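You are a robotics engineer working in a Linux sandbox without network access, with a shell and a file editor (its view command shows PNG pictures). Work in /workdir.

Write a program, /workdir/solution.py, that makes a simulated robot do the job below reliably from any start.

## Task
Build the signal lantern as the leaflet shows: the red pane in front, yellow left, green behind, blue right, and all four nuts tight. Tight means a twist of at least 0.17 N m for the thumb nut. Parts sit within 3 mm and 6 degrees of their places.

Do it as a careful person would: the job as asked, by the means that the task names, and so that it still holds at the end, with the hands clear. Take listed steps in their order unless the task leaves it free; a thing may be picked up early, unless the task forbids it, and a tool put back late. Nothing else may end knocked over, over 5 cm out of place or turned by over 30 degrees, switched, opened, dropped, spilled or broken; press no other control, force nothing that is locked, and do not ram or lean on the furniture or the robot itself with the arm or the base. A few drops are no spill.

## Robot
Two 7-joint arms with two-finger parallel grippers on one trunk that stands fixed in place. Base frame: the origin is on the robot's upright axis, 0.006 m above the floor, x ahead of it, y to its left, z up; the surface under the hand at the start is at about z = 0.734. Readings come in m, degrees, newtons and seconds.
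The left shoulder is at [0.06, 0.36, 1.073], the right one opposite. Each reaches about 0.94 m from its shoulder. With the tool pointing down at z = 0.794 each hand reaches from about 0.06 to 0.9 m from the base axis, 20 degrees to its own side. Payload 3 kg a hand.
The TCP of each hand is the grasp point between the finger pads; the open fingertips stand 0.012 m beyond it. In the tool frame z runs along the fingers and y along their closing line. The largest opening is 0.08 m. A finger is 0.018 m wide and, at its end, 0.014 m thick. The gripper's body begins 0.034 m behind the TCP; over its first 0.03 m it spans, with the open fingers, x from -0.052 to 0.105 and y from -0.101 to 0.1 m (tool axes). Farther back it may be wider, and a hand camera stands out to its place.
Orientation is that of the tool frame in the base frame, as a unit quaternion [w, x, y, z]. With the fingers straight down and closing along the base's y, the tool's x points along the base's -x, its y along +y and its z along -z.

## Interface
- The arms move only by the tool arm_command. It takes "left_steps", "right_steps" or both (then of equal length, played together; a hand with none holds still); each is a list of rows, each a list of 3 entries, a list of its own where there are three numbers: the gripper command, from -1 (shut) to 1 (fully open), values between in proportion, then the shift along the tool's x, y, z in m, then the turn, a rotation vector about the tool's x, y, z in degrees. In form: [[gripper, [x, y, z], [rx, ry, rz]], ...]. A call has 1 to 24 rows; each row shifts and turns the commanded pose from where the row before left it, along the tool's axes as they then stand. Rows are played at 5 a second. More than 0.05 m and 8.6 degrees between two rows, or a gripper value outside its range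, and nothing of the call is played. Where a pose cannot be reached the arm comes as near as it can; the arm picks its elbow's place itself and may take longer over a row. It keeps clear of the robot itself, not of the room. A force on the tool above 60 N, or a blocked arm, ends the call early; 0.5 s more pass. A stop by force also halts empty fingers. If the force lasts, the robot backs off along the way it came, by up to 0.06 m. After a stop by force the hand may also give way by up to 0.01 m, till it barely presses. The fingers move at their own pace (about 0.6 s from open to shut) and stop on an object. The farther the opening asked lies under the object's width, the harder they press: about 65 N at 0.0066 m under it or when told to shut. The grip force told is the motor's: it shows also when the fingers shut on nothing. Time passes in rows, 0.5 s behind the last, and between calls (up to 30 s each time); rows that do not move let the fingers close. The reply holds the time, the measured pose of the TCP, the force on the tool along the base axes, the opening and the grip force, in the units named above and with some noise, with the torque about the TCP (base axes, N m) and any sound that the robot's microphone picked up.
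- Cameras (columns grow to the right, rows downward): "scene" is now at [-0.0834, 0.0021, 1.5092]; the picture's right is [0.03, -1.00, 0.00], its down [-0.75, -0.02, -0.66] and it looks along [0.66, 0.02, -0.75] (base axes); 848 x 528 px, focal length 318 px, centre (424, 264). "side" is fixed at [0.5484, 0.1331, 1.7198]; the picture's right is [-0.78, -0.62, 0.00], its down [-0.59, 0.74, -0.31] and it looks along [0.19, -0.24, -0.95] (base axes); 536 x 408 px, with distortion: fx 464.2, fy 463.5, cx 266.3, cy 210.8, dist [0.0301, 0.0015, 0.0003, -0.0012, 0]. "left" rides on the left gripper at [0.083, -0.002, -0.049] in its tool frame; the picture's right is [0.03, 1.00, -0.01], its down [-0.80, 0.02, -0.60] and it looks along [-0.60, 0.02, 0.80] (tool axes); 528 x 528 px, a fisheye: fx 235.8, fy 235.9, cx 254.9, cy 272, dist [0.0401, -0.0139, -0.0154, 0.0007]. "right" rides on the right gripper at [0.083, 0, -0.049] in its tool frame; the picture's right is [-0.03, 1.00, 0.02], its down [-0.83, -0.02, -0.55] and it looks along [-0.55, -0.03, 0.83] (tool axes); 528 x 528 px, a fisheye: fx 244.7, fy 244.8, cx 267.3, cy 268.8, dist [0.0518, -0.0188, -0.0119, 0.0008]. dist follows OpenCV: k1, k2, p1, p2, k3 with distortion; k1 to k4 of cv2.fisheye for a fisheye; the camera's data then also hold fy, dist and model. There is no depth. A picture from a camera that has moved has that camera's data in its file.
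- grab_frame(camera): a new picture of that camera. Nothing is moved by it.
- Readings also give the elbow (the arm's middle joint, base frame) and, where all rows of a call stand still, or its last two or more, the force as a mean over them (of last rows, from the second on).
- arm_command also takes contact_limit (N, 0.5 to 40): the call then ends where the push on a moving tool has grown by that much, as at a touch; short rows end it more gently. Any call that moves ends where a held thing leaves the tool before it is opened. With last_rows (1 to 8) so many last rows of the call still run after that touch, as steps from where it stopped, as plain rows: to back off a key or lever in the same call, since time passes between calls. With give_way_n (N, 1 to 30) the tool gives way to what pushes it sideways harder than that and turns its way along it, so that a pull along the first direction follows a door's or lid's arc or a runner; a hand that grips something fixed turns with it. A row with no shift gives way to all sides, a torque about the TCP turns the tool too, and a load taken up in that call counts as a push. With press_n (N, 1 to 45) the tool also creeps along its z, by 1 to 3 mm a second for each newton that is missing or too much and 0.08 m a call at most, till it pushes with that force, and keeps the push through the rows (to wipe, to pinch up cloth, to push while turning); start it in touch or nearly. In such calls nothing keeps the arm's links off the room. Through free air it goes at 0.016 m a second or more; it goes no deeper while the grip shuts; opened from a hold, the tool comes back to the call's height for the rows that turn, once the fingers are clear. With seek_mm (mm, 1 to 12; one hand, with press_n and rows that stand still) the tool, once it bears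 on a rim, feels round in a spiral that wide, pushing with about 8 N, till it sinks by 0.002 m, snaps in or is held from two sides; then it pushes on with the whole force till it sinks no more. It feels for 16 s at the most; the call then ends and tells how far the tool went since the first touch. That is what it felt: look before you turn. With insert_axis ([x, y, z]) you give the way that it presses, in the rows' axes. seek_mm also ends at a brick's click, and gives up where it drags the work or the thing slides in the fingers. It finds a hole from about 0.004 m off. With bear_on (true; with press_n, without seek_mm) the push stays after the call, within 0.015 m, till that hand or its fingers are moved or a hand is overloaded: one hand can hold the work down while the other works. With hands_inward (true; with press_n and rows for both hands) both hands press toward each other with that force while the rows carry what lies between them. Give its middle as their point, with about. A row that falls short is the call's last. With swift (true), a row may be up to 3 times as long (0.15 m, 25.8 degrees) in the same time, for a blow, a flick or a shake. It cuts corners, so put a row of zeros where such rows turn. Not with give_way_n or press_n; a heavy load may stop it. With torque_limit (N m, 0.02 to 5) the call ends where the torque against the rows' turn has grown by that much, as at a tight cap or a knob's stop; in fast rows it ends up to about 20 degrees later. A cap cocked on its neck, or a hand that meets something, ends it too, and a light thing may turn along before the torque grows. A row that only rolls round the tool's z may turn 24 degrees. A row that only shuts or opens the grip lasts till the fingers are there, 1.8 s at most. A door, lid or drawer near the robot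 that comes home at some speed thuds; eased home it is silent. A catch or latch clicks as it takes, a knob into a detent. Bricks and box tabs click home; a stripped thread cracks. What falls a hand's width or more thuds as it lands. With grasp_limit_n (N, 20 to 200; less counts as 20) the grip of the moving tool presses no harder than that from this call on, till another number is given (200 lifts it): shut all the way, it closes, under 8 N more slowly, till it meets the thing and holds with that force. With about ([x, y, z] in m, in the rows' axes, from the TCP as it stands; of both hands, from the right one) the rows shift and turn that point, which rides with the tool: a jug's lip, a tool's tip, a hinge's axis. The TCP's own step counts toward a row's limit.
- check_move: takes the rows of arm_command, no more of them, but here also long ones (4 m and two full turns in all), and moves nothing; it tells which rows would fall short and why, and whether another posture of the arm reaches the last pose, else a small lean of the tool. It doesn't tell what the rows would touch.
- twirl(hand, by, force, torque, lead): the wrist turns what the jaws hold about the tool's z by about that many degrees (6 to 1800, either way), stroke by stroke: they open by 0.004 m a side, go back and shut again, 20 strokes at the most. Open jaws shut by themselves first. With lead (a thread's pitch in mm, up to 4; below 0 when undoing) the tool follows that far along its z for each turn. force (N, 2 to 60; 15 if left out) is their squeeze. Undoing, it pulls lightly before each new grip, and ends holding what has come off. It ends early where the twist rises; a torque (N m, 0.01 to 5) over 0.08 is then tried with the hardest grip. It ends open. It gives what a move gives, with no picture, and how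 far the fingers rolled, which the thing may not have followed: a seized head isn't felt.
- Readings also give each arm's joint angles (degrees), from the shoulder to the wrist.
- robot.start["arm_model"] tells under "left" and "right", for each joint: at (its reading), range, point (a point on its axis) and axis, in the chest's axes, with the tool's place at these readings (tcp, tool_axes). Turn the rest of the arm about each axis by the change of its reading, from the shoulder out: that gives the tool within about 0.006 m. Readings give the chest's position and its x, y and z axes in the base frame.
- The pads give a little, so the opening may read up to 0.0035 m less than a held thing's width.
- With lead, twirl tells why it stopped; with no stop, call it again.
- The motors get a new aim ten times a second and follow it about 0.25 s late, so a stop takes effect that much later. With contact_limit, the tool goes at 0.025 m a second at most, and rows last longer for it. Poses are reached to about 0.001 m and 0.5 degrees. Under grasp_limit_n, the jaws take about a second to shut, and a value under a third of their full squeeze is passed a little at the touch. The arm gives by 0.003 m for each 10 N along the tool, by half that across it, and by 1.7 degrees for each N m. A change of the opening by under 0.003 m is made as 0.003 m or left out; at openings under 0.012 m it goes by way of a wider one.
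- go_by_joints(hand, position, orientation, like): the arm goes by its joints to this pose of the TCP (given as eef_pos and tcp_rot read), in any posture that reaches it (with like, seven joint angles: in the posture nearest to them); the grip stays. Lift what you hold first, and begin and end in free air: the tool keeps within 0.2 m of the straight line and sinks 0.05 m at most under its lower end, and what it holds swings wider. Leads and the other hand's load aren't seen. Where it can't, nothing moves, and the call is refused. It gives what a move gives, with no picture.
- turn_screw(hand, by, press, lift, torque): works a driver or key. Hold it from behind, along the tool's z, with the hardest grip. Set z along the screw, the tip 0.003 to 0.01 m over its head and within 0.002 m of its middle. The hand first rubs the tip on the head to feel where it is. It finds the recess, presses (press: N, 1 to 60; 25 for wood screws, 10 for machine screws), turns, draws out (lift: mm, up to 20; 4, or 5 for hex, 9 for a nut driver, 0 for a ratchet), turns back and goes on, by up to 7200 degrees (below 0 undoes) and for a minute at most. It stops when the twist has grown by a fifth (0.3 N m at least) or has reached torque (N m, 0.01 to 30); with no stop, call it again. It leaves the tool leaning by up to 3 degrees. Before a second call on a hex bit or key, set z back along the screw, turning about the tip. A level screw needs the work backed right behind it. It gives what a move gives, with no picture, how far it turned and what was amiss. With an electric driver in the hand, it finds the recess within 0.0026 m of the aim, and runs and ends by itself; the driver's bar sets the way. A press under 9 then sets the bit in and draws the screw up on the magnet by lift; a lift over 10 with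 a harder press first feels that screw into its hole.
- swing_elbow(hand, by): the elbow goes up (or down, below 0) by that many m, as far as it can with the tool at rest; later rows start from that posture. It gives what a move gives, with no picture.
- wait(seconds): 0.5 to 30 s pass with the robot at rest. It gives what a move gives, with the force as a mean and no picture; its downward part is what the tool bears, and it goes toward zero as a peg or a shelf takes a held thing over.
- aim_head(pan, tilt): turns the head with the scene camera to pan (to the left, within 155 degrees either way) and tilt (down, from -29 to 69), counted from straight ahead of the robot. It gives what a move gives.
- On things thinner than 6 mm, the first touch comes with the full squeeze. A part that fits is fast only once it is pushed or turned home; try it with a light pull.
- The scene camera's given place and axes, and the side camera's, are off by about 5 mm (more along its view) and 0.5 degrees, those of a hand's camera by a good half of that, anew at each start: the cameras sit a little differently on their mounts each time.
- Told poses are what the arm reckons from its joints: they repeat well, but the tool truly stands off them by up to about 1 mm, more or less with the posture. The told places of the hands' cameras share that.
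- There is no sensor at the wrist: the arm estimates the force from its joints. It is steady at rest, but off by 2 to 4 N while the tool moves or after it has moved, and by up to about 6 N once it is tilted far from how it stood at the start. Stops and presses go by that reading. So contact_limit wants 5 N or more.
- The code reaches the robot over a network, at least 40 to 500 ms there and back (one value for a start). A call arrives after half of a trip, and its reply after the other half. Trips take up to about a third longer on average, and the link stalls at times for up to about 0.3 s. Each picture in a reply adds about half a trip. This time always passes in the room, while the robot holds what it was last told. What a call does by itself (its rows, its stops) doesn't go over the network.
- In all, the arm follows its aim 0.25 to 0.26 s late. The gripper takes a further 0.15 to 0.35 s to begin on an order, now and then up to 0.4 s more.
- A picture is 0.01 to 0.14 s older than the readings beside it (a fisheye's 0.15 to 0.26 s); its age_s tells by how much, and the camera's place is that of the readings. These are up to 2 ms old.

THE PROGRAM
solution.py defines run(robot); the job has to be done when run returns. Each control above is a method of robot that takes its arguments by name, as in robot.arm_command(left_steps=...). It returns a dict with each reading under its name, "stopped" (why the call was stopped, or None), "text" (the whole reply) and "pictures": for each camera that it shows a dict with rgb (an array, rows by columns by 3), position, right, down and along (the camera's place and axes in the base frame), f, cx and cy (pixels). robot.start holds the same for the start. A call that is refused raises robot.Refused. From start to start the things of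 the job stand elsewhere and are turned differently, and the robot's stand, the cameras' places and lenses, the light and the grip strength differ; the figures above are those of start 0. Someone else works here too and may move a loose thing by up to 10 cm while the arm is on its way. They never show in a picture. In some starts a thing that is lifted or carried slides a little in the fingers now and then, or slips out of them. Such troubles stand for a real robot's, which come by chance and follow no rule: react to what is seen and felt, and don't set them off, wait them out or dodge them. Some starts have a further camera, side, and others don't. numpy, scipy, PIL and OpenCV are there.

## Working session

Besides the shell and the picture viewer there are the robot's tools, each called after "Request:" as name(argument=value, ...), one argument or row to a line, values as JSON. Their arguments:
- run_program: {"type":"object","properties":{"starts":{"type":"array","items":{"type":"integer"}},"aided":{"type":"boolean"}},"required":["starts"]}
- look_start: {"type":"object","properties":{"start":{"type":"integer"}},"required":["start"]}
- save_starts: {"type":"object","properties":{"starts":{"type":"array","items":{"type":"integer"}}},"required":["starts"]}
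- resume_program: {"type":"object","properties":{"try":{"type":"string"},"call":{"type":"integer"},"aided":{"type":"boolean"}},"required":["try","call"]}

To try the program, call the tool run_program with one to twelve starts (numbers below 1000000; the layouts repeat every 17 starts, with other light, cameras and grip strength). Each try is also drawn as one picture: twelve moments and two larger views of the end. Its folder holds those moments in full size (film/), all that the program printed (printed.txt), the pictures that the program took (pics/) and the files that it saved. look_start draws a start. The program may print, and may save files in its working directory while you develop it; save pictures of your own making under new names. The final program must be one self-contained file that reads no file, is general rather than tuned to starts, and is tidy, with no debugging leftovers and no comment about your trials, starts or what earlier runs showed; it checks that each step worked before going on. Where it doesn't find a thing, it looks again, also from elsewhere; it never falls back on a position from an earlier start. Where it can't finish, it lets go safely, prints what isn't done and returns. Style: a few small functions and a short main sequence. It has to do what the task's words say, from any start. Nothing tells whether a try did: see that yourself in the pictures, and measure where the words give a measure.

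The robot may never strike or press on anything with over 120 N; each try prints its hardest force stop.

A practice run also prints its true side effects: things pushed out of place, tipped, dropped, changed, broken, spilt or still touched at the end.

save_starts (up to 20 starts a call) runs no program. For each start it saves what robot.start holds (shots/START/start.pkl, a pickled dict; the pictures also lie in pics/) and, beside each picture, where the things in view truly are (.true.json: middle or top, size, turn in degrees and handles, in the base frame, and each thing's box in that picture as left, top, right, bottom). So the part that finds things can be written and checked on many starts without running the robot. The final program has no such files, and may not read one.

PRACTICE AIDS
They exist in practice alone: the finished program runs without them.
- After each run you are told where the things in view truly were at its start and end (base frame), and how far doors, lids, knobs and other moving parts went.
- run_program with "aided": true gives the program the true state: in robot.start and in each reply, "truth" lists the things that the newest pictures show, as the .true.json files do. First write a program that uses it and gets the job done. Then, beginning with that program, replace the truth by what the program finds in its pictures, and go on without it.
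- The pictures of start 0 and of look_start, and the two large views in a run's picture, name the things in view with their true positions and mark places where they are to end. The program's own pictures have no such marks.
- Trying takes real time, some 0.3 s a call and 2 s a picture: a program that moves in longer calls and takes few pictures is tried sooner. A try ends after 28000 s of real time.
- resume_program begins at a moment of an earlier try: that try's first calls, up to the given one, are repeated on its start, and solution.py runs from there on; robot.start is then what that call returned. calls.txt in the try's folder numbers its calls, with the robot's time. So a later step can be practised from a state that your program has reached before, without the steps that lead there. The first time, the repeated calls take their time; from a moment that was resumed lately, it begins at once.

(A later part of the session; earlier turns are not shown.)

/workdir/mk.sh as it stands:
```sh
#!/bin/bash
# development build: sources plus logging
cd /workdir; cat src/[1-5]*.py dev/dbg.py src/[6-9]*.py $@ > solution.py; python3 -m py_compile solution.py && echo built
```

Request:
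run_program(
  starts=[600,601,605,607,608,609,611,612,615,620,623,627],
)

```text
start 600: the program ran to its end; ended at 1766 s after 907 calls; force stops 0; side effects: none; picture: runs/041_start600/film.png
truly, at the start (base frame, m): lantern base middle [0.521, -0.169, 0.802], turned -41.0 degrees; lantern candle middle [0.565, -0.037, 0.765], turned -1.0 degrees; corner post middle [0.792, 0.117, 0.795], turned 168.0 degrees; corner post middle [0.778, 0.066, 0.795], turned 74.0 degrees; corner post middle [0.764, 0.016, 0.795], turned 74.0 degrees; corner post middle [0.75, -0.035, 0.795], turned -19.0 degrees; blue pane middle [0.609, -0.367, 0.794], turned -111.0 degrees; red pane middle [0.569, -0.47, 0.794], turned 69.0 degrees; green pane middle [0.663, -0.387, 0.794], turned -111.0 degrees; yellow pane middle [0.623, -0.491, 0.794], turned 69.0 degrees; lantern roof middle [0.749, -0.247, 0.775], turned -90.0 degrees; thumb nut middle [0.675, -0.058, 0.746], turned -120.0 degrees; thumb nut middle [0.618, 0.015, 0.746], turned -117.0 degrees; thumb nut middle [0.493, -0.048, 0.746], turned 61.0 degrees; thumb nut middle [0.652, 0.075, 0.746], turned -105.0 degrees; pane rack middle [0.616, -0.429, 0.751], turned -111.0 degrees
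truly, at the end (base frame, m): lantern base middle [0.462, -0.194, 0.802], turned -40.0 degrees; lantern candle middle [0.462, -0.194, 0.781], turned -42.0 degrees; corner post middle [0.394, -0.199, 0.804], turned 140.0 degrees; corner post middle [0.457, -0.126, 0.804], turned 50.0 degrees; corner post middle [0.529, -0.189, 0.804], turned 50.0 degrees; corner post middle [0.467, -0.261, 0.804], turned -41.0 degrees; blue pane middle [0.498, -0.225, 0.803], turned -131.0 degrees; red pane middle [0.431, -0.229, 0.803], turned 139.0 degrees; green pane middle [0.493, -0.157, 0.803], turned -41.0 degrees; yellow pane middle [0.425, -0.163, 0.803], turned 49.0 degrees; lantern roof middle [0.462, -0.193, 0.89], turned -40.0 degrees; thumb nut middle [0.529, -0.188, 0.864], turned -110.0 degrees; thumb nut middle [0.456, -0.126, 0.864], turned -76.0 degrees; thumb nut middle [0.394, -0.199, 0.864], turned 41.0 degrees; thumb nut middle [0.467, -0.261, 0.864], turned -96.0 degrees; pane rack middle [0.616, -0.429, 0.751], turned -111.0 degrees
The lantern is built and its nuts are tight.

start 601: the program ran to its end; ended at 1909 s after 1059 calls; force stops 1, the hardest at 60 N; side effects: none; picture: runs/041_start601/film.png
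truly, at the start (base frame, m): lantern base middle [0.79, -0.002, 0.801], turned -97.0 degrees; lantern candle middle [0.623, 0.352, 0.761], turned -42.0 degrees; corner post middle [0.75, 0.303, 0.793], turned -61.0 degrees; corner post middle [0.779, 0.255, 0.793], turned 123.0 degrees; corner post middle [0.808, 0.207, 0.793], turned 121.0 degrees; corner post middle [0.837, 0.158, 0.793], turned 121.0 degrees; blue pane middle [0.821, -0.3, 0.792], turned -67.0 degrees; red pane middle [0.831, -0.166, 0.792], turned 113.0 degrees; green pane middle [0.877, -0.276, 0.792], turned 112.0 degrees; yellow pane middle [0.775, -0.19, 0.792], turned 114.0 degrees; lantern roof middle [0.552, -0.03, 0.771], turned 113.0 degrees; thumb nut middle [0.657, 0.121, 0.74], turned -56.0 degrees; thumb nut middle [0.652, 0.261, 0.74], turned -95.0 degrees; thumb nut middle [0.511, 0.102, 0.74], turned 71.0 degrees; thumb nut middle [0.533, 0.149, 0.74], turned -122.0 degrees
truly, at the end (base frame, m): lantern base middle [0.632, -0.022, 0.801], turned -97.0 degrees; lantern candle middle [0.632, -0.022, 0.777], turned -93.0 degrees; corner post middle [0.587, 0.035, 0.803], turned -97.0 degrees; corner post middle [0.575, -0.068, 0.803], turned 83.0 degrees; corner post middle [0.678, -0.079, 0.803], turned 84.0 degrees; corner post middle [0.689, 0.022, 0.803], turned 84.0 degrees; blue pane middle [0.625, -0.073, 0.802], turned 173.0 degrees; red pane middle [0.581, -0.018, 0.802], turned 83.0 degrees; green pane middle [0.684, -0.028, 0.802], turned 83.0 degrees; yellow pane middle [0.637, 0.029, 0.802], turned -7.0 degrees; lantern roof middle [0.632, -0.023, 0.895], turned 83.0 degrees; thumb nut middle [0.689, 0.023, 0.868], turned 126.0 degrees; thumb nut middle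 [0.587, 0.034, 0.868], turned 94.0 degrees; thumb nut middle [0.678, -0.079, 0.868], turned -76.0 degrees; thumb nut middle [0.575, -0.068, 0.868], turned 79.0 degrees
The lantern is built and its nuts are tight.

start 605: the program ran to its end; ended at 1963 s after 947 calls; force stops 0; side effects: none; picture: runs/041_start605/film.png
truly, at the start (base frame, m): lantern base middle [0.576, 0.016, 0.811], turned 121.0 degrees; lantern candle middle [0.468, 0.151, 0.773], turned -34.0 degrees; corner post middle [0.7, 0.226, 0.803], turned -65.0 degrees; corner post middle [0.717, 0.175, 0.803], turned 113.0 degrees; corner post middle [0.733, 0.125, 0.803], turned 108.0 degrees; corner post middle [0.75, 0.074, 0.803], turned 108.0 degrees; blue pane middle [0.791, -0.194, 0.802], turned -88.0 degrees; red pane middle [0.849, -0.192, 0.802], turned 92.0 degrees; green pane middle [0.845, -0.08, 0.802], turned -88.0 degrees; yellow pane middle [0.787, -0.082, 0.802], turned 92.0 degrees; lantern roof middle [0.535, -0.292, 0.783], turned -29.0 degrees; thumb nut middle [0.641, 0.167, 0.754], turned -100.0 degrees; thumb nut middle [0.689, 0.303, 0.754], turned -82.0 degrees; thumb nut middle [0.621, 0.313, 0.754], turned -52.0 degrees; thumb nut middle [0.564, 0.244, 0.754], turned -64.0 degrees; pane rack middle [0.818, -0.137, 0.759], turned -88.0 degrees
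truly, at the end (base frame, m): lantern base middle [0.576, 0.016, 0.811], turned 121.0 degrees; lantern candle middle [0.576, 0.016, 0.789], turned -18.0 degrees; corner post middle [0.559, -0.051, 0.813], turned -59.0 degrees; corner post middle [0.51, 0.033, 0.813], turned 121.0 degrees; corner post middle [0.643, -0.001, 0.813], turned 120.0 degrees; corner post middle [0.594, 0.082, 0.813], turned 121.0 degrees; blue pane middle [0.552, 0.058, 0.812], turned -150.0 degrees; red pane middle [0.619, 0.041, 0.812], turned 121.0 degrees; green pane middle [0.535, -0.008, 0.812], turned -60.0 degrees; yellow pane middle [0.6, -0.026, 0.812], turned 31.0 degrees; lantern roof middle [0.577, 0.016, 0.9], turned -60.0 degrees; thumb nut middle [0.51, 0.033, 0.874], turned 166.0 degrees; thumb nut middle [0.643, -0.001, 0.874], turned 106.0 degrees; thumb nut middle [0.56, -0.05, 0.874], turned 99.0 degrees; thumb nut middle [0.593, 0.082, 0.874], turned 105.0 degrees
Trying again: the roof is not in the right hand.
The lantern is built and its nuts are tight.

start 607: the program ran to its end; ended at 2147 s after 968 calls; force stops 0; side effects: none; picture: runs/041_start607/film.png
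truly, at the start (base frame, m): lantern base middle [0.699, -0.087, 0.796], turned -92.0 degrees; lantern candle middle [0.878, -0.076, 0.76], turned -19.0 degrees; corner post middle [0.836, 0.235, 0.789], turned 101.0 degrees; corner post middle [0.843, 0.185, 0.789], turned 99.0 degrees; corner post middle [0.851, 0.134, 0.789], turned 99.0 degrees; corner post middle [0.859, 0.083, 0.789], turned 99.0 degrees; blue pane middle [0.787, -0.369, 0.788], turned 87.0 degrees; red pane middle [0.793, -0.261, 0.788], turned -93.0 degrees; green pane middle [0.849, -0.264, 0.788], turned -93.0 degrees; yellow pane middle [0.843, -0.372, 0.788], turned 87.0 degrees; lantern roof middle [0.522, -0.123, 0.769], turned 131.0 degrees; thumb nut middle [0.683, 0.067, 0.741], turned -110.0 degrees; thumb nut middle [0.743, 0.073, 0.741], turned -60.0 degrees; thumb nut middle [0.767, 0.191, 0.741], turned -100.0 degrees; thumb nut middle [0.727, 0.134, 0.741], turned -48.0 degrees; post rack middle [0.847, 0.159, 0.745], turned -81.0 degrees
truly, at the end (base frame, m): lantern base middle [0.605, -0.068, 0.796], turned -90.0 degrees; lantern candle middle [0.605, -0.068, 0.775], turned 11.0 degrees; corner post middle [0.558, -0.115, 0.798], turned 90.0 degrees; corner post middle [0.652, -0.114, 0.798], turned 90.0 degrees; corner post middle [0.558, -0.021, 0.798], turned 90.0 degrees; corner post middle [0.651, -0.021, 0.798], turned 0.0 degrees; blue pane middle [0.605, -0.115, 0.797], turned 1.0 degrees; red pane middle [0.558, -0.067, 0.797], turned -90.0 degrees; green pane middle [0.651, -0.068, 0.797], turned -90.0 degrees; yellow pane middle [0.604, -0.021, 0.797], turned 0.0 degrees; lantern roof middle [0.605, -0.068, 0.882], turned 90.0 degrees; thumb nut middle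 [0.558, -0.115, 0.857], turned -61.0 degrees; thumb nut middle [0.651, -0.021, 0.857], turned -53.0 degrees; thumb nut middle [0.651, -0.115, 0.857], turned -120.0 degrees; thumb nut middle [0.558, -0.021, 0.857], turned -26.0 degrees
Trying again: no candle is to be seen that a hand can get at.
The lantern is built and its nuts are tight.

start 608: the program ran to its end; ended at 2154 s after 1227 calls; force stops 0; side effects: none; picture: runs/041_start608/film.png
truly, at the start (base frame, m): lantern base middle [0.773, -0.118, 0.806], turned -86.0 degrees; lantern candle middle [0.848, 0.082, 0.766], turned -170.0 degrees; corner post middle [0.732, 0.213, 0.798], turned -179.0 degrees; corner post middle [0.731, 0.157, 0.798], turned 89.0 degrees; corner post middle [0.73, 0.1, 0.798], turned 89.0 degrees; corner post middle [0.729, 0.044, 0.798], turned -85.0 degrees; blue pane middle [0.738, -0.441, 0.797], turned 80.0 degrees; red pane middle [0.697, -0.313, 0.797], turned 80.0 degrees; green pane middle [0.758, -0.324, 0.797], turned 80.0 degrees; yellow pane middle [0.677, -0.431, 0.797], turned 80.0 degrees; lantern roof middle [0.467, -0.167, 0.776], turned -165.0 degrees; thumb nut middle [0.582, 0.05, 0.745], turned -89.0 degrees; thumb nut middle [0.488, 0.017, 0.745], turned -113.0 degrees; thumb nut middle [0.483, 0.109, 0.745], turned -75.0 degrees; thumb nut middle [0.58, 0.199, 0.745], turned -130.0 degrees; pane rack middle [0.718, -0.377, 0.751], turned -100.0 degrees
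truly, at the end (base frame, m): lantern base middle [0.545, -0.128, 0.806], turned -90.0 degrees; lantern candle middle [0.545, -0.129, 0.782], turned -81.0 degrees; corner post middle [0.493, -0.179, 0.808], turned 180.0 degrees; corner post middle [0.597, -0.077, 0.808], turned 90.0 degrees; corner post middle [0.494, -0.077, 0.808], turned 88.0 degrees; corner post middle [0.596, -0.18, 0.808], turned -91.0 degrees; blue pane middle [0.545, -0.179, 0.807], turned 0.0 degrees; red pane middle [0.494, -0.129, 0.807], turned 90.0 degrees; green pane middle [0.597, -0.129, 0.807], turned 89.0 degrees; yellow pane middle [0.546, -0.078, 0.807], turned 0.0 degrees; lantern roof middle [0.546, -0.128, 0.9], turned -90.0 degrees; thumb nut middle [0.596, -0.18, 0.873], turned -175.0 degrees; thumb nut middle [0.494, -0.076, 0.873], turned 171.0 degrees; thumb nut middle [0.493, -0.179, 0.873], turned -170.0 degrees; thumb nut middle [0.597, -0.077, 0.873], turned 134.0 degrees
Trying again: the post is not in the left hand.
Trying again: the right hand was stopped: stopped in row 4 (right hand): the held thing left the tool; the commanded pose is now the measured one.
The lantern is built and its nuts are tight.

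start 609: the program ran to its end; ended at 2021 s after 1121 calls; force stops 0; side effects: none; picture: runs/041_start609/film.png
truly, at the start (base frame, m): lantern base middle [0.763, 0.022, 0.815], turned 4.0 degrees; lantern candle middle [0.648, 0.364, 0.776], turned 43.0 degrees; corner post middle [0.789, 0.371, 0.807], turned 83.0 degrees; corner post middle [0.787, 0.316, 0.807], turned -99.0 degrees; corner post middle [0.784, 0.262, 0.807], turned 87.0 degrees; corner post middle [0.782, 0.207, 0.807], turned 87.0 degrees; blue pane middle [0.807, -0.241, 0.806], turned -72.0 degrees; red pane middle [0.864, -0.222, 0.806], turned 108.0 degrees; green pane middle [0.828, -0.112, 0.806], turned 108.0 degrees; yellow pane middle [0.771, -0.131, 0.806], turned -72.0 degrees; lantern roof middle [0.58, 0.084, 0.786], turned -68.0 degrees; thumb nut middle [0.56, 0.209, 0.756], turned -88.0 degrees; thumb nut middle [0.642, 0.262, 0.756], turned -67.0 degrees; thumb nut middle [0.503, 0.276, 0.756], turned -88.0 degrees; thumb nut middle [0.553, 0.293, 0.756], turned -62.0 degrees; post rack middle [0.786, 0.289, 0.76], turned -93.0 degrees
truly, at the end (base frame, m): lantern base middle [0.621, 0.028, 0.815], turned 2.0 degrees; lantern candle middle [0.621, 0.029, 0.792], turned 0.0 degrees; corner post middle [0.67, 0.08, 0.817], turned 2.0 degrees; corner post middle [0.57, 0.076, 0.817], turned -88.0 degrees; corner post middle [0.673, -0.02, 0.817], turned 90.0 degrees; corner post middle [0.573, -0.023, 0.817], turned 94.0 degrees; blue pane middle [0.672, 0.031, 0.816], turned -88.0 degrees; red pane middle [0.622, -0.021, 0.816], turned 2.0 degrees; green pane middle [0.619, 0.078, 0.816], turned 2.0 degrees; yellow pane middle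 [0.572, 0.026, 0.816], turned -88.0 degrees; lantern roof middle [0.622, 0.029, 0.906], turned 2.0 degrees; thumb nut middle [0.673, -0.02, 0.879], turned -50.0 degrees; thumb nut middle [0.669, 0.08, 0.879], turned 116.0 degrees; thumb nut middle [0.57, 0.076, 0.879], turned 13.0 degrees; thumb nut middle [0.573, -0.023, 0.879], turned -93.0 degrees
Trying again: the left hand was stopped: stopped in row 12 (left hand): the held thing left the tool; the commanded pose is now the measured one.
Trying again: the left hand was stopped: stopped in row 10 (left hand): the held thing left the tool; the commanded pose is now the measured one.
The lantern is built and its nuts are tight.

start 611: the program ran to its end; ended at 2204 s after 951 calls; force stops 0; side effects: none; picture: runs/041_start611/film.png
truly, at the start (base frame, m): lantern base middle [0.71, -0.076, 0.807], turned -178.0 degrees; lantern candle middle [0.494, -0.235, 0.768], turned 103.0 degrees; corner post middle [0.717, 0.23, 0.799], turned 93.0 degrees; corner post middle [0.72, 0.176, 0.799], turned 93.0 degrees; corner post middle [0.723, 0.121, 0.799], turned 93.0 degrees; corner post middle [0.726, 0.066, 0.799], turned 93.0 degrees; blue pane middle [0.787, -0.38, 0.798], turned -72.0 degrees; red pane middle [0.751, -0.27, 0.798], turned -72.0 degrees; green pane middle [0.729, -0.398, 0.798], turned -72.0 degrees; yellow pane middle [0.694, -0.288, 0.798], turned -72.0 degrees; lantern roof middle [0.469, -0.053, 0.778], turned -58.0 degrees; thumb nut middle [0.519, 0.117, 0.748], turned 103.0 degrees; thumb nut middle [0.606, 0.134, 0.748], turned -132.0 degrees; thumb nut middle [0.625, 0.081, 0.748], turned -66.0 degrees; thumb nut middle [0.577, 0.09, 0.748], turned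 -72.0 degrees; post rack middle [0.721, 0.148, 0.752], turned -87.0 degrees
truly, at the end (base frame, m): lantern base middle [0.593, -0.082, 0.807], turned -180.0 degrees; lantern candle middle [0.593, -0.083, 0.784], turned 103.0 degrees; corner post middle [0.644, -0.032, 0.809], turned 90.0 degrees; corner post middle [0.543, -0.033, 0.809], turned 92.0 degrees; corner post middle [0.644, -0.132, 0.809], turned 91.0 degrees; corner post middle [0.544, -0.132, 0.809], turned 90.0 degrees; blue pane middle [0.544, -0.083, 0.808], turned -90.0 degrees; red pane middle [0.594, -0.033, 0.808], turned -180.0 degrees; green pane middle [0.594, -0.132, 0.808], turned -180.0 degrees; yellow pane middle [0.644, -0.082, 0.808], turned -89.0 degrees; lantern roof middle [0.594, -0.081, 0.899], turned 0.0 degrees; thumb nut middle [0.644, -0.132, 0.872], turned -150.0 degrees; thumb nut middle [0.544, -0.133, 0.872], turned -74.0 degrees; thumb nut middle [0.543, -0.033, 0.872], turned 76.0 degrees; thumb nut middle [0.643, -0.032, 0.872], turned -82.0 degrees
Trying again: the nut is no longer where it was.
The lantern is built and its nuts are tight.

start 612: the program ran to its end; ended at 1877 s after 1002 calls; force stops 0; side effects: none; picture: runs/041_start612/film.png
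truly, at the start (base frame, m): lantern base middle [0.715, -0.035, 0.796], turned 87.0 degrees; lantern candle middle [0.651, 0.078, 0.76], turned 143.0 degrees; corner post middle [0.747, 0.229, 0.789], turned 95.0 degrees; corner post middle [0.752, 0.178, 0.789], turned 95.0 degrees; corner post middle [0.756, 0.127, 0.789], turned 95.0 degrees; corner post middle [0.761, 0.076, 0.789], turned -80.0 degrees; blue pane middle [0.833, -0.189, 0.788], turned 76.0 degrees; red pane middle [0.753, -0.28, 0.788], turned -104.0 degrees; green pane middle [0.779, -0.175, 0.788], turned 76.0 degrees; yellow pane middle [0.807, -0.294, 0.788], turned -104.0 degrees; lantern roof middle [0.457, -0.063, 0.769], turned -107.0 degrees; thumb nut middle [0.567, 0.112, 0.741], turned -94.0 degrees; thumb nut middle [0.633, 0.151, 0.741], turned -92.0 degrees; thumb nut middle [0.445, 0.053, 0.741], turned -103.0 degrees; thumb nut middle [0.689, 0.191, 0.741], turned -71.0 degrees; post rack middle [0.754, 0.153, 0.745], turned -85.0 degrees
truly, at the end (base frame, m): lantern base middle [0.63, -0.043, 0.796], turned 79.0 degrees; lantern candle middle [0.63, -0.043, 0.775], turned 162.0 degrees; corner post middle [0.685, -0.005, 0.798], turned 80.0 degrees; corner post middle [0.593, 0.012, 0.798], turned 79.0 degrees; corner post middle [0.668, -0.097, 0.798], turned 77.0 degrees; corner post middle [0.576, -0.079, 0.798], turned -100.0 degrees; blue pane middle [0.64, 0.003, 0.797], turned -11.0 degrees; red pane middle [0.677, -0.05, 0.797], turned -100.0 degrees; green pane middle [0.585, -0.033, 0.797], turned 79.0 degrees; yellow pane middle [0.622, -0.088, 0.797], turned 169.0 degrees; lantern roof middle [0.631, -0.042, 0.882], turned -101.0 degrees; thumb nut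 middle [0.668, -0.097, 0.857], turned 129.0 degrees; thumb nut middle [0.593, 0.012, 0.857], turned 131.0 degrees; thumb nut middle [0.685, -0.006, 0.857], turned 84.0 degrees; thumb nut middle [0.576, -0.08, 0.857], turned 50.0 degrees
Trying again: the right hand was stopped: stopped in row 15 (right hand): the held thing left the tool; the commanded pose is now the measured one.
Trying again: the left hand was stopped: stopped in row 4 (left hand): the held thing left the tool; the commanded pose is now the measured one.
The lantern is built and its nuts are tight.

start 615: the program ran to its end; ended at 2117 s after 1058 calls; force stops 0; side effects: none; picture: runs/041_start615/film.png
truly, at the start (base frame, m): lantern base middle [0.679, -0.026, 0.797], turned 114.0 degrees; lantern candle middle [0.523, -0.076, 0.759], turned 95.0 degrees; corner post middle [0.761, 0.244, 0.789], turned 10.0 degrees; corner post middle [0.772, 0.192, 0.789], turned 102.0 degrees; corner post middle [0.783, 0.141, 0.789], turned 102.0 degrees; corner post middle [0.793, 0.089, 0.789], turned 102.0 degrees; blue pane middle [0.78, -0.338, 0.788], turned 84.0 degrees; red pane middle [0.848, -0.232, 0.788], turned -96.0 degrees; green pane middle [0.791, -0.226, 0.788], turned 84.0 degrees; yellow pane middle [0.837, -0.343, 0.788], turned -96.0 degrees; lantern roof middle [0.584, -0.306, 0.769], turned -67.0 degrees; thumb nut middle [0.641, 0.123, 0.74], turned -58.0 degrees; thumb nut middle [0.696, 0.234, 0.74], turned -151.0 degrees; thumb nut middle [0.478, 0.132, 0.74], turned 47.0 degrees; thumb nut middle [0.563, 0.215, 0.74], turned 122.0 degrees; post rack middle [0.777, 0.167, 0.744], turned -78.0 degrees
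truly, at the end (base frame, m): lantern base middle [0.642, -0.013, 0.797], turned 112.0 degrees; lantern candle middle [0.642, -0.013, 0.774], turned 86.0 degrees; corner post middle [0.58, 0.013, 0.798], turned 22.0 degrees; corner post middle [0.669, 0.05, 0.798], turned 114.0 degrees; corner post middle [0.705, -0.039, 0.798], turned 112.0 degrees; corner post middle [0.616, -0.076, 0.798], turned 111.0 degrees; blue pane middle [0.625, 0.031, 0.798], turned 22.0 degrees; red pane middle [0.688, 0.005, 0.798], turned -68.0 degrees; green pane middle [0.599, -0.031, 0.798], turned 112.0 degrees; yellow pane middle [0.66, -0.058, 0.798], turned -158.0 degrees; lantern roof middle [0.642, -0.013, 0.885], turned 112.0 degrees; thumb nut middle [0.705, -0.039, 0.859], turned -164.0 degrees; thumb nut middle [0.579, 0.013, 0.859], turned 53.0 degrees; thumb nut middle [0.668, 0.05, 0.859], turned -57.0 degrees; thumb nut middle [0.616, -0.076, 0.859], turned 6.0 degrees
Trying again: the roof is not seen in its place.
Trying again: no roof is to be seen that a hand can get at.
Trying again: no roof is to be seen that a hand can get at.
The lantern is built and its nuts are tight.

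start 620: the program ran to its end; ended at 1848 s after 914 calls; force stops 0; side effects: none; picture: runs/041_start620/film.png
truly, at the start (base frame, m): lantern base middle [0.677, -0.011, 0.811], turned -68.0 degrees; lantern candle middle [0.411, 0.052, 0.773], turned -48.0 degrees; corner post middle [0.783, 0.296, 0.803], turned 173.0 degrees; corner post middle [0.778, 0.242, 0.803], turned 90.0 degrees; corner post middle [0.773, 0.189, 0.803], turned -98.0 degrees; corner post middle [0.768, 0.135, 0.803], turned 85.0 degrees; blue pane middle [0.763, -0.315, 0.802], turned 55.0 degrees; red pane middle [0.715, -0.281, 0.802], turned -125.0 degrees; green pane middle [0.829, -0.222, 0.802], turned 55.0 degrees; yellow pane middle [0.781, -0.188, 0.802], turned -125.0 degrees; lantern roof middle [0.454, -0.221, 0.782], turned -139.0 degrees; thumb nut middle [0.663, 0.164, 0.753], turned 114.0 degrees; thumb nut middle [0.502, 0.085, 0.753], turned -41.0 degrees; thumb nut middle [0.466, 0.203, 0.753], turned -103.0 degrees; thumb nut middle [0.552, 0.155, 0.753], turned -103.0 degrees; pane rack middle [0.772, -0.251, 0.758], turned -125.0 degrees
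truly, at the end (base frame, m): lantern base middle [0.642, -0.008, 0.811], turned -67.0 degrees; lantern candle middle [0.642, -0.008, 0.788], turned -24.0 degrees; corner post middle [0.616, -0.071, 0.813], turned 112.0 degrees; corner post middle [0.706, -0.034, 0.813], turned 112.0 degrees; corner post middle [0.578, 0.018, 0.813], turned -67.0 degrees; corner post middle [0.668, 0.056, 0.813], turned 113.0 degrees; blue pane middle [0.66, -0.053, 0.812], turned 23.0 degrees; red pane middle [0.597, -0.026, 0.812], turned -67.0 degrees; green pane middle [0.687, 0.012, 0.812], turned 113.0 degrees; yellow pane middle [0.623, 0.037, 0.812], turned -157.0 degrees; lantern roof middle [0.643, -0.008, 0.901], turned -67.0 degrees; thumb nut middle [0.705, -0.034, 0.874], turned 52.0 degrees; thumb nut middle [0.668, 0.056, 0.874], turned -121.0 degrees; thumb nut middle [0.615, -0.072, 0.874], turned 178.0 degrees; thumb nut middle [0.578, 0.018, 0.874], turned -147.0 degrees
Trying again: the blue is no longer where it was.
The lantern is built and its nuts are tight.

start 623: the program ran to its end; ended at 2156 s after 1057 calls; force stops 0; side effects: none; picture: runs/041_start623/film.png
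truly, at the start (base frame, m): lantern base middle [0.746, 0.03, 0.799], turned 104.0 degrees; lantern candle middle [0.537, 0.383, 0.762], turned 123.0 degrees; corner post middle [0.76, 0.387, 0.792], turned 87.0 degrees; corner post middle [0.758, 0.334, 0.792], turned 87.0 degrees; corner post middle [0.755, 0.281, 0.792], turned 83.0 degrees; corner post middle [0.753, 0.228, 0.792], turned 174.0 degrees; blue pane middle [0.741, -0.242, 0.791], turned 110.0 degrees; red pane middle [0.703, -0.137, 0.791], turned 110.0 degrees; green pane middle [0.649, -0.157, 0.791], turned 110.0 degrees; yellow pane middle [0.687, -0.262, 0.791], turned -71.0 degrees; lantern roof middle [0.487, -0.132, 0.771], turned -65.0 degrees; thumb nut middle [0.586, 0.123, 0.742], turned -56.0 degrees; thumb nut middle [0.479, 0.197, 0.742], turned -52.0 degrees; thumb nut middle [0.634, 0.274, 0.742], turned 77.0 degrees; thumb nut middle [0.596, 0.33, 0.742], turned -69.0 degrees; post rack middle [0.757, 0.308, 0.747], turned -93.0 degrees
truly, at the end (base frame, m): lantern base middle [0.633, 0.013, 0.799], turned 106.0 degrees; lantern candle middle [0.633, 0.013, 0.777], turned 95.0 degrees; corner post middle [0.573, 0.046, 0.801], turned 16.0 degrees; corner post middle [0.693, -0.019, 0.801], turned 106.0 degrees; corner post middle [0.6, -0.047, 0.801], turned 106.0 degrees; corner post middle [0.666, 0.073, 0.801], turned -164.0 degrees; blue pane middle [0.619, 0.06, 0.8], turned 16.0 degrees; red pane middle [0.678, 0.027, 0.8], turned 106.0 degrees; green pane middle [0.587, -0.001, 0.8], turned 107.0 degrees; yellow pane middle [0.647, -0.033, 0.8], turned -163.0 degrees; lantern roof middle [0.634, 0.013, 0.888], turned -74.0 degrees; thumb nut middle [0.693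, -0.019, 0.862], turned -37.0 degrees; thumb nut middle [0.666, 0.073, 0.862], turned -44.0 degrees; thumb nut middle [0.574, 0.046, 0.862], turned 95.0 degrees; thumb nut middle [0.601, -0.046, 0.862], turned -89.0 degrees
The lantern is built and its nuts are tight.

start 627: the program ran to its end; ended at 1584 s after 867 calls; force stops 0; side effects: none; picture: runs/041_start627/film.png
truly, at the start (base frame, m): lantern base middle [0.552, 0.003, 0.804], turned -92.0 degrees; lantern candle middle [0.825, 0.005, 0.767], turned -2.0 degrees; corner post middle [0.716, 0.254, 0.796], turned -87.0 degrees; corner post middle [0.718, 0.202, 0.796], turned -95.0 degrees; corner post middle [0.72, 0.15, 0.796], turned 92.0 degrees; corner post middle [0.722, 0.098, 0.796], turned 92.0 degrees; blue pane middle [0.791, -0.181, 0.795], turned 124.0 degrees; red pane middle [0.744, -0.213, 0.795], turned -56.0 degrees; green pane middle [0.729, -0.09, 0.795], turned -56.0 degrees; yellow pane middle [0.682, -0.122, 0.795], turned 124.0 degrees; lantern roof middle [0.479, -0.191, 0.776], turned 124.0 degrees; thumb nut middle [0.658, 0.151, 0.748], turned -79.0 degrees; thumb nut middle [0.636, 0.232, 0.748], turned -60.0 degrees; thumb nut middle [0.546, 0.181, 0.748], turned -78.0 degrees; thumb nut middle [0.546, 0.137, 0.748], turned 45.0 degrees; pane rack middle [0.736, -0.152, 0.753], turned -56.0 degrees
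truly, at the end (base frame, m): lantern base middle [0.57, 0.006, 0.804], turned -90.0 degrees; lantern candle middle [0.57, 0.006, 0.782], turned -77.0 degrees; corner post middle [0.523, 0.054, 0.805], turned -90.0 degrees; corner post middle [0.618, 0.054, 0.805], turned -90.0 degrees; corner post middle [0.617, -0.042, 0.805], turned 89.0 degrees; corner post middle [0.522, -0.041, 0.805], turned 90.0 degrees; blue pane middle [0.57, -0.041, 0.804], turned 0.0 degrees; red pane middle [0.522, 0.005, 0.804], turned -90.0 degrees; green pane middle [0.617, 0.007, 0.804], turned -91.0 degrees; yellow pane middle [0.57, 0.054, 0.804], turned 0.0 degrees; lantern roof middle [0.532, 0.227, 0.785], turned 133.0 degrees; thumb nut middle [0.658, 0.151, 0.748], turned -79.0 degrees; thumb nut middle [0.651, 0.203, 0.748], turned -65.0 degrees; thumb nut middle [0.546, 0.18, 0.748], turned -78.0 degrees; thumb nut middle [0.547, 0.137, 0.748], turned 45.0 degrees
Trying again: the lantern is no longer where it was.
Trying again: no roof is to be seen that a hand can get at.
Trying again: the lantern is no longer where it was.
Trying again: no roof is to be seen that a hand can get at.
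Trying again: no roof is to be seen that a hand can get at.
Trying again: no roof is to be seen that a hand can get at.
Trying again: the lantern is no longer where it was.
Trying again: the lantern is no longer where it was.
Trying again: the lantern is no longer where it was.
Not done: the lantern is no longer where it was. Still to be fitted: roof, nut, nut, nut, nut. Nuts that are not tight: 4.
```

```bash
cd /workdir && cp solution.py /tmp/solution_041.py && rm -rf /tmp/src_e && cp -r src /tmp/src_e && ls runs/041_start627 && ls runs/041_start627/pics | wc -l && sed -n 395,470p runs/041_start627/calls.txt | cut -c1-200; cat rs.sh; ls dev src
```

```text
calls.txt
film
film.png
pics
printed.txt
solution.py
356
395 630.5 s arm_command
396 633.8 s arm_command
397 635.3 s arm_command
398 636.4 s wait
399 636.5 s grab_frame
400 638.0 s arm_command
401 639.0 s arm_command
402 640.1 s arm_command
403 641.3 s arm_command
404 642.5 s arm_command
405 643.7 s arm_command
406 645.5 s arm_command
407 647.4 s arm_command
408 648.5 s arm_command
409 650.3 s arm_command
410 654.5 s arm_command
411 657.3 s arm_command
412 658.3 s arm_command
413 659.4 s wait
414 659.4 s grab_frame
415 660.6 s wait
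416 660.6 s grab_frame
417 664.7 s arm_command
418 665.8 s wait
419 665.8 s grab_frame
420 665.9 s grab_frame
421 669.9 s arm_command
422 671.1 s arm_command
423 672.2 s arm_command
424 673.5 s arm_command
425 674.7 s arm_command
426 675.9 s arm_command
427 677.0 s arm_command
428 679.2 s arm_command
429 680.0 s arm_command
430 682.2 s arm_command
431 683.4 s arm_command
432 685.2 s arm_command
433 686.4 s arm_command
434 687.3 s arm_command
435 688.4 s wait
436 688.5 s grab_frame
437 688.6 s grab_frame
438 690.1 s arm_command
439 691.0 s arm_command
440 694.6 s arm_command
441 695.6 s arm_command
442 696.7 s wait
443 696.7 s grab_frame
444 698.8 s arm_command
445 699.8 s arm_command
446 700.8 s wait
447 700.9 s grab_frame
448 705.1 s arm_command
449 706.1 s arm_command
450 710.3 s arm_command
451 711.3 s arm_command
452 712.3 s wait
453 712.4 s grab_frame
454 714.6 s arm_command
455 715.5 s arm_command
456 716.6 s wait
457 716.7 s grab_frame
458 719.3 s arm_command
459 720.3 s arm_command
460 721.4 s wait
461 721.4 s grab_frame
462 724.6 s arm_command
463 726.2 s go_by_joints
464 727.2 s arm_command
465 728.3 s wait
466 728.4 s grab_frame
467 731.2 s arm_command
468 732.1 s arm_command
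469 735.3 s arm_command
470 736.3 s arm_command
#!/bin/bash
cd /workdir; python3 dev/embed.py $1 $2 > /tmp/embed.py; ./mk.sh /tmp/embed.py $3
dev:
cal9.pkl
d1.py
d2.py
dbg.py
e1.py
e2.py
ed.py
embed.py
fake.py
fake2.py
fake3.py
final.py
fk.sh
grasps.py
ins.py
lay.py
lg.sh
lib0.py
m.py
mont.py
n1.py
n2.py
n3.py
old_steps.py
rooms.pkl
show.py
strokes.py
t1.py
t10.py
t11.py
t12.py
t13.py
t14.py
t15.py
t16.py
t17.py
t18.py
t19.py
t2.py
t20.py
t21.py
t22.py
t23.py
t24.py
t25.py
t26.py
t27.py
t28.py
t29.py
t3.py
t30.py
t31.py
t32.py
t4.py
t5.py
t6.py
t7.py
t8.py
t9.py
x1.py
x2.py
x3.py
x4.py
x5.py
x6.py

src:
10_geometry.py
20_camera.py
30_parts.py
40_hand.py
50_bench.py
60_grips.py
70_handling.py
80_fitting.py
90_main.py
```

View /workdir/runs/041_start627/film.png

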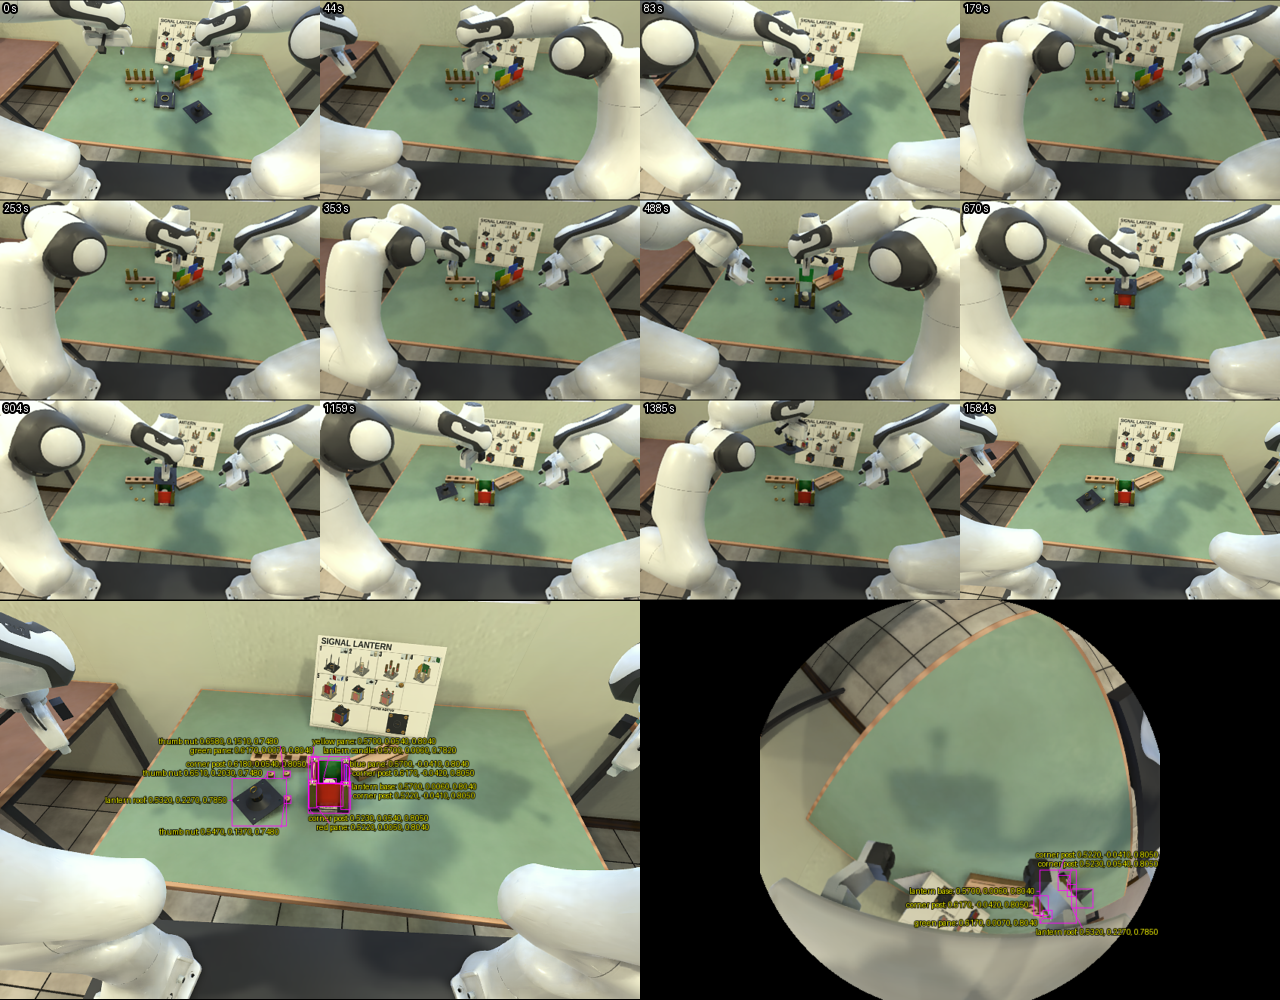

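```bash
cd /workdir && ls runs/041_start627/pics | grep png | sed -n 90,135p | tr '\n' ' '; echo; cat dev/embed.py; cat mk.sh; cat dev/dbg.py | head -120; cat dev/show.py | head -60; cat dev/mont.py
```

```text
491_left.png 498_right.png 502_right.png 506_right.png 511_right.png 517_left.png 521_left.png 528_left.png 532_left.png 538_right.png 542_right.png 546_right.png 550_right.png 558_left.png 562_left.png 567_left.png 577_left.png 579_right.png 582_left.png 583_right.png 600_left.png 601_right.png 607_left.png 611_left.png 617_right.png 621_right.png 626_right.png 630_right.png 637_left.png 641_left.png 648_left.png 653_left.png 659_right.png 663_right.png 667_right.png 671_right.png 677_left.png 681_left.png 688_left.png 692_left.png 698_right.png 702_right.png 706_right.png 711_right.png 718_left.png 722_left.png 
import sys,pickle,base64,glob
run,call=sys.argv[1],int(sys.argv[2])
f=max(f for f in glob.glob(f'/workdir/runs/{run}/v*.pkl') if int(f[-8:-4])<=call)
r=pickle.load(open(f,'rb'))
for k in ('pic','png','truth'): r.pop(k)
print('_REC=%r'%base64.b64encode(pickle.dumps(r)))
print('''
def RESTORE(robot):
    import base64
    r=pickle.loads(base64.b64decode(_REC)); s=r['size']; robot=_Spy(robot)
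    mk=lambda n,p:Thing(n.strip(),KINDS[n.strip()].shape,Pose(*p),s)
    b=Bench.__new__(Bench); b.level,b.size=r['level'],s; b.base=r['base'] and mk('base',r['base'])
    b.loose,b.fitted=([mk(*x) for x in r[k]] for k in ('loose','fitted')); b.fixed=[Thing('leaflet',Shape(),Pose(*p)) for p,_ in r['fixed']]; b.fixed[0].shape.boxes=r['fixed'][0][1]; b.tight=[]; b.checked=len(b.fitted)
    b.rim=ConvexHull(r['rim']); b.hands=[]
    b.__dict__.update(r.get('more',{}))
    now=robot.wait(seconds=0.5)
    for side,h in zip(('left','right'),r['hands']):
        H=Hand.__new__(Hand); H.robot,H.side,H.sign=robot,side,1 if side=='left' else -1
        H.shoulder=np.array([.06,.36*H.sign,1.073]); H.read(now); H.aim=H.pose; H.width=h['width']; H.blocked=[]
        H.camera_error=Pose(*h['error']); H.camera=h['camera']; H.held=h['held'] and mk(*h['held']); b.hands.append(H)
    _STATE['bench']=b
    return b
''')
#!/bin/bash
# development build: sources plus logging
cd /workdir; cat src/[1-5]*.py dev/dbg.py src/[6-9]*.py $@ > solution.py; python3 -m py_compile solution.py && echo built
import pickle, time
np.set_printoptions(precision=3, suppress=True, linewidth=220)
_LOG = open('log.txt', 'w')
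_STATE = {'n': 0, 'views': [], 'calls': 0, 'bench': None, 'robot': None, 'snaps': {}}
def DBG(*a, level=1):
    if level < 9:
        print('[%d]' % _STATE['calls'], *[round(float(v), 4) if isinstance(v, (float, np.floating)) else (np.array(v) if isinstance(v, list) else v) for v in a], file=_LOG, flush=True)
class _Spy:
    def __init__(s, robot): s._r = robot; s.start = robot.start; s.Refused = robot.Refused
    def __getattr__(s, name):
        f = getattr(s._r, name)
        def call(**kw):
            _STATE['calls'] += 1
            r = f(**kw)
            if name == 'grab_frame':
                _STATE['pic'] = r
                _STATE['truth'] = (r.get('truth') or []) + (_STATE.get('truth', []) if _STATE.get('last') == _STATE['calls'] - 1 else []); _STATE['last'] = _STATE['calls']
            elif name == 'check_move':
                if 'fall short' in r['text']: DBG('   . check', r['text'][r['text'].find('('):][:90])
            elif name != 'wait':
                side = kw.get('hand') or ('left' if 'left_steps' in kw else 'right')
                opts = {k: v for k, v in kw.items() if not k.endswith('steps')}
                extra = [l for l in r['text'].split('\n') if not l.startswith(('t:', 'left_', 'right_', 'chest', 'head pan', 'left joints', 'right joints'))]
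                if opts or extra or r['stopped']:
                    DBG('   .', name, side, opts, 'p', np.array(r[side + '_eef_pos']) * 1000, 'F', r[side + '_ft_force'], 'T', r[side + '_ft_torque'], 'w', r[side + '_opening'], r[side + '_grip_force'], 'j3', r[side + '_joint angles'][2], ' | '.join(extra).replace('the force on the tool changed by as much as was asked; the commanded pose now lies on the row\'s line, as far along as the tool got', 'TOUCH'))
            return r
        return call
_look = Hand.look
def _spy_look(self):
    v = _look(self); r = _STATE['pic']; b = _STATE['bench']
    P = lambda p: (p.R, p.p)
    rec = dict(pic=r['pictures'][self.side], side=self.side, tool=P(self.pose), opening=self.opening, error=P(self.camera_error), truth=r.get('truth'),
               held=self.held and (self.held.name, P(self.held.pose)), call=_STATE['calls'])
    if b is not None:
        rec.update(level=b.level, size=b.size, base=b.base and P(b.base.pose), loose=[(t.name, P(t.pose)) for t in b.loose], fixed=[(P(t.pose), t.shape.boxes) for t in b.fixed], rim=b.rim and b.rim.points[b.rim.vertices],
                   fitted=[(t.name, P(t.pose)) for t in b.fitted], hands=[dict(error=P(h.camera_error), camera=h.camera, width=h.width, aim=P(h.aim), held=h.held and (h.held.name, P(h.held.pose))) for h in b.hands])
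    rec['pic'] = {k: x for k, x in rec['pic'].items() if k != 'rgb'}
    rec['png'] = cv2.imencode('.png', r['pictures'][self.side]['rgb'])[1]
    pickle.dump(rec, open('v%04d.pkl' % _STATE['calls'], 'wb'))
    return v
Hand.look = _spy_look
_init = Bench.__init__
def _spy_init(self, robot):
    _init(self, robot if isinstance(robot, _Spy) else _Spy(robot)); _STATE['bench'] = self
Bench.__init__ = _spy_init
def TRUTH(thing):
    T = _STATE.get('truth') or []
    c = thing.point((0, 0, {'base': 64, 'roof': 36.15, 'candle': 26.45, 'post': 50.5, 'nut': 7.15}.get(thing.name, 49.5)))
    T = sorted([t for t in T if thing.name in t['name'] and 'rack' not in t['name']], key=lambda t: norm(c - t['centre']))
    return 'vs truth %s yaw %.1f/%s tilt %.1f/%s' % (((c - T[0]['centre']) * 1000).round(1), yaw_of(thing.pose.R), T[0]['yaw'], tilt_of(thing.pose.R), T[0]['tilt']) if T else ''
def mont(ims,cols,path='/workdir/pics/a.png',labels=None):
    ims=[np.ascontiguousarray(np.clip(i if i.ndim==3 else np.dstack([i]*3),0,255)).astype(np.uint8) for i in ims]
    if labels:
        for i,l in zip(ims,labels): cv2.putText(i,str(l),(4,16),0,.55,(255,0,255),1,cv2.LINE_AA)
    while len(ims)%cols: ims.append(ims[0]*0)
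    m=np.vstack([np.hstack(ims[i:i+cols]) for i in range(0,len(ims),cols)])
    cv2.imwrite(path,m[...,::-1])
def overlay(view,things,n=600,others=(),centre=None,half=None,gamma=.75,dots=True):
    pts=[];good=[]
    for t in things:
        e=Edges(view,t,[o for o in [*things,*others] if o is not t],2.5); pts.append(view.pixels(t.point(e.local))); good.append((e.strength>6)&(np.abs(e.offset)<1))
    pts=np.vstack(pts) if pts else np.zeros((0,2)); good=np.concatenate(good) if good else []
    if centre is None: c=(pts.min(0)+pts.max(0))/2 if len(pts) else np.array([264,264.])
    else: c=view.pixels(np.array(centre,float)) if len(centre)==3 else np.array(centre,float)
    if half is None: half=(pts.max(0)-pts.min(0)).max()/2+10 if len(pts) else 264
    k=n/2/half; M=np.array([[k,0,n/2-k*c[0]],[0,k,n/2-k*c[1]]])
    im=np.ascontiguousarray((255*(np.clip(cv2.warpAffine(view.rgb,M,(n,n),flags=cv2.INTER_CUBIC),0,255)/255)**gamma).astype(np.uint8))
    if dots:
      for q,g in zip(pts,good):
        q=((q-c)*k+n/2)*16; cv2.circle(im,(int(q[0]),int(q[1])),16,(0,255,255) if g else (255,0,255),-1,cv2.LINE_AA,4)
    return im
def ortho(view,c,half,res,yaw=0):
    g=np.arange(-half,half+1e-9,res); R=about_z(yaw)
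    X=np.array(c)+g[None,:,None]*R[:,0]-g[:,None,None]*R[:,1]
    return view.colours(view.pixels(X),how=cv2.INTER_CUBIC)
def fit_shape(sightings, spread, reaches=(5,3,2,1.5,1.5), start=None):
    """like fit, but the shape may depend on x"""
    spread=np.asarray(spread,float); x=np.zeros(len(spread)) if start is None else np.array(start,float)
    for reach in reaches:
        S=sightings(x); edges=[Edges(*s,reach) for s in S]; idx=[]; eyes=[]; cnt=[]
        for e,(v,t,_) in zip(edges,S):
            eye=t.local(v.pose.p); loc=t.shape.outline(eye)[0]; eyes.append(eye); cnt.append(len(loc))
            idx.append(np.array([np.argmin(((loc-q)**2).sum(1)) for q in e.local],int))
        def misses(val):
            out=[]
            for e,(v,t,_),i,eye,c in zip(edges,sightings(val),idx,eyes,cnt):
                loc=t.shape.outline(eye)[0]; assert len(loc)==c
                out.append(((v.pixels(t.point(loc[i]))-e.found)*e.normal).sum(1))
            return np.concatenate(out)
        now=misses(x); J=np.column_stack([(misses(x+1e-6*s)-now)/1e-6 for s in np.diag(spread)])
        trust=np.concatenate([e.weight for e in edges]); ch=np.zeros(len(x))
        for width in np.geomspace(reach,.3*reach,8):
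            w=trust/(1+((now+J@ch)/width)**2)**2; W=J.T*w
            ch=-np.linalg.solve(W@J+np.eye(len(x)),W@now+x/spread)
        x=x+ch*spread
    return x,[Edges(*s,2.5) for s in sightings(x)]
import sys; sys.path.insert(0,'/workdir/dev')
from lib0 import *
def pin(p, target=None, fov=70, n=700, up=(0,0,1), uv=None):
    """virtual pinhole view"""
    if uv is not None: a=rays(p,uv)
    else: a=p['along'] if target is None else np.array(target)-p['position']
    a=a/np.linalg.norm(a); r=np.cross(a,up); r/=np.linalg.norm(r); d=np.cross(a,r)
    g=np.linspace(-1,1,n)*np.tan(np.radians(fov/2))
    X=p['position']+a+g[None,:,None]*r+g[:,None,None]*d
    uv=project(p,X).astype(np.float32)
    return cv2.remap(p['rgb'],uv[...,0],uv[...,1],cv2.INTER_CUBIC)
def mont(ims,cols,path,labels=None):
    ims=[np.ascontiguousarray(i if i.ndim==3 else np.dstack([i]*3)).astype(np.uint8) for i in ims]
    if labels:
        for i,l in zip(ims,labels): cv2.putText(i,str(l),(4,16),0,.55,(255,0,255),1,cv2.LINE_AA)
    while len(ims)%cols: ims.append(ims[0]*0)
    m=np.vstack([np.hstack(ims[i:i+cols]) for i in range(0,len(ims),cols)])
    cv2.imwrite(path,m[...,::-1])
def ortho(p,c,z,half,res,yaw=0):
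    g=np.arange(-half,half+1e-9,res); R=rz(yaw)
    X=np.array([c[0],c[1],z])+g[None,:,None]*R[:,0]-g[:,None,None]*R[:,1]
    uv=project(p,X).astype(np.float32)
    return cv2.remap(p['rgb'],uv[...,0],uv[...,1],cv2.INTER_CUBIC)
```

```bash
cd /workdir && grep -n grab_frame runs/041_start627/calls.txt | awk '{print NR, $1}' | sed -n 95,125p | tr '\n' ';'; ls -t dev/*.py | head -8; cat dev/t32.py | head -60; cat runs/041_start627/pics/$(ls runs/041_start627/pics | grep json | sed -n 100p)
```

```text
95 492:492;96 496:496;97 500:500;98 504:504;99 511:511;100 515:515;101 519:519;102 529:529;103 531:531;104 534:534;105 535:535;106 551:551;107 552:552;108 558:558;109 562:562;110 568:568;111 572:572;112 577:577;113 581:581;114 587:587;115 591:591;116 598:598;117 602:602;118 608:608;119 612:612;120 616:616;121 620:620;122 626:626;123 630:630;124 636:636;125 640:640;dev/n3.py
dev/x6.py
dev/n1.py
dev/n2.py
dev/embed.py
dev/dbg.py
dev/fake.py
dev/x5.py
src=open('/workdir/dev/t31.py').read(); exec(src[:src.index('if __name__')])
for s in sys.argv[1:]:
    V=views('025_start'+s); R={k:pickle.load(open(f,'rb')) for k,f in V.items()}; out=[]
    ks=[k for k,r in R.items() if r.get('rim') is not None and not any(n in PANES for n,_ in r['loose'])][:8]
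    for names,kk in ((list(PANES),ks),(['roof','candle','nut'],list(V)[-4:])):
        vs=[load(V[k]) for k in kk]; B0=bench_of(vs[0]); 
        if names[0]=='roof': B0.loose+=[t for t in B.loose if t.name in PANES]
        B=B0; TT=[t for v in vs for t in (v.rec['truth'] or [])]
        if not TT: continue
        for name in names:
            CAND.clear(); t0=time.time(); cnt=Bench.missing(B,name); n0=len(B.loose); B.missing=lambda n:(cnt-(len(B.loose)-n0))*(n==name); B.note_parts(vs,B.floors())
            print(s,name,'%d/%d'%(len(B.loose)-n0,cnt),max(CAND,default=0),'%.0fs'%(time.time()-t0),end=' ')
            for f in B.loose[n0:]:
                t=min((t for t in TT if name in t['name']),key=lambda t:norm(f.middle()-t['centre'])); out.append((name,f.pose.R,f.pose.p))
                print('| z %.0f tilt %d/%d'%((t['centre'][2]-B.level)*1e3,round(tilt_of(f.pose.R)),t['tilt']),((f.middle()-t['centre'])*1e3).round(0),end=' ')
            print(flush=True)
    pickle.dump((ks[0],out),open(f'/workdir/runs/drops{s}.pkl','wb'))
{"position": [0.6895, -0.3103, 1.1093], "right": [-0.6897, 0.7184, -0.0915], "down": [0.6204, 0.6514, 0.437], "along": [0.3735, 0.2446, -0.8949], "f": 263.3, "cx": 260.1, "cy": 269.6, "fy": 263.5, "dist": [0.0044, -0.0253, -0.0179, 0.0014], "model": "fisheye", "age_s": 0.194}
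```

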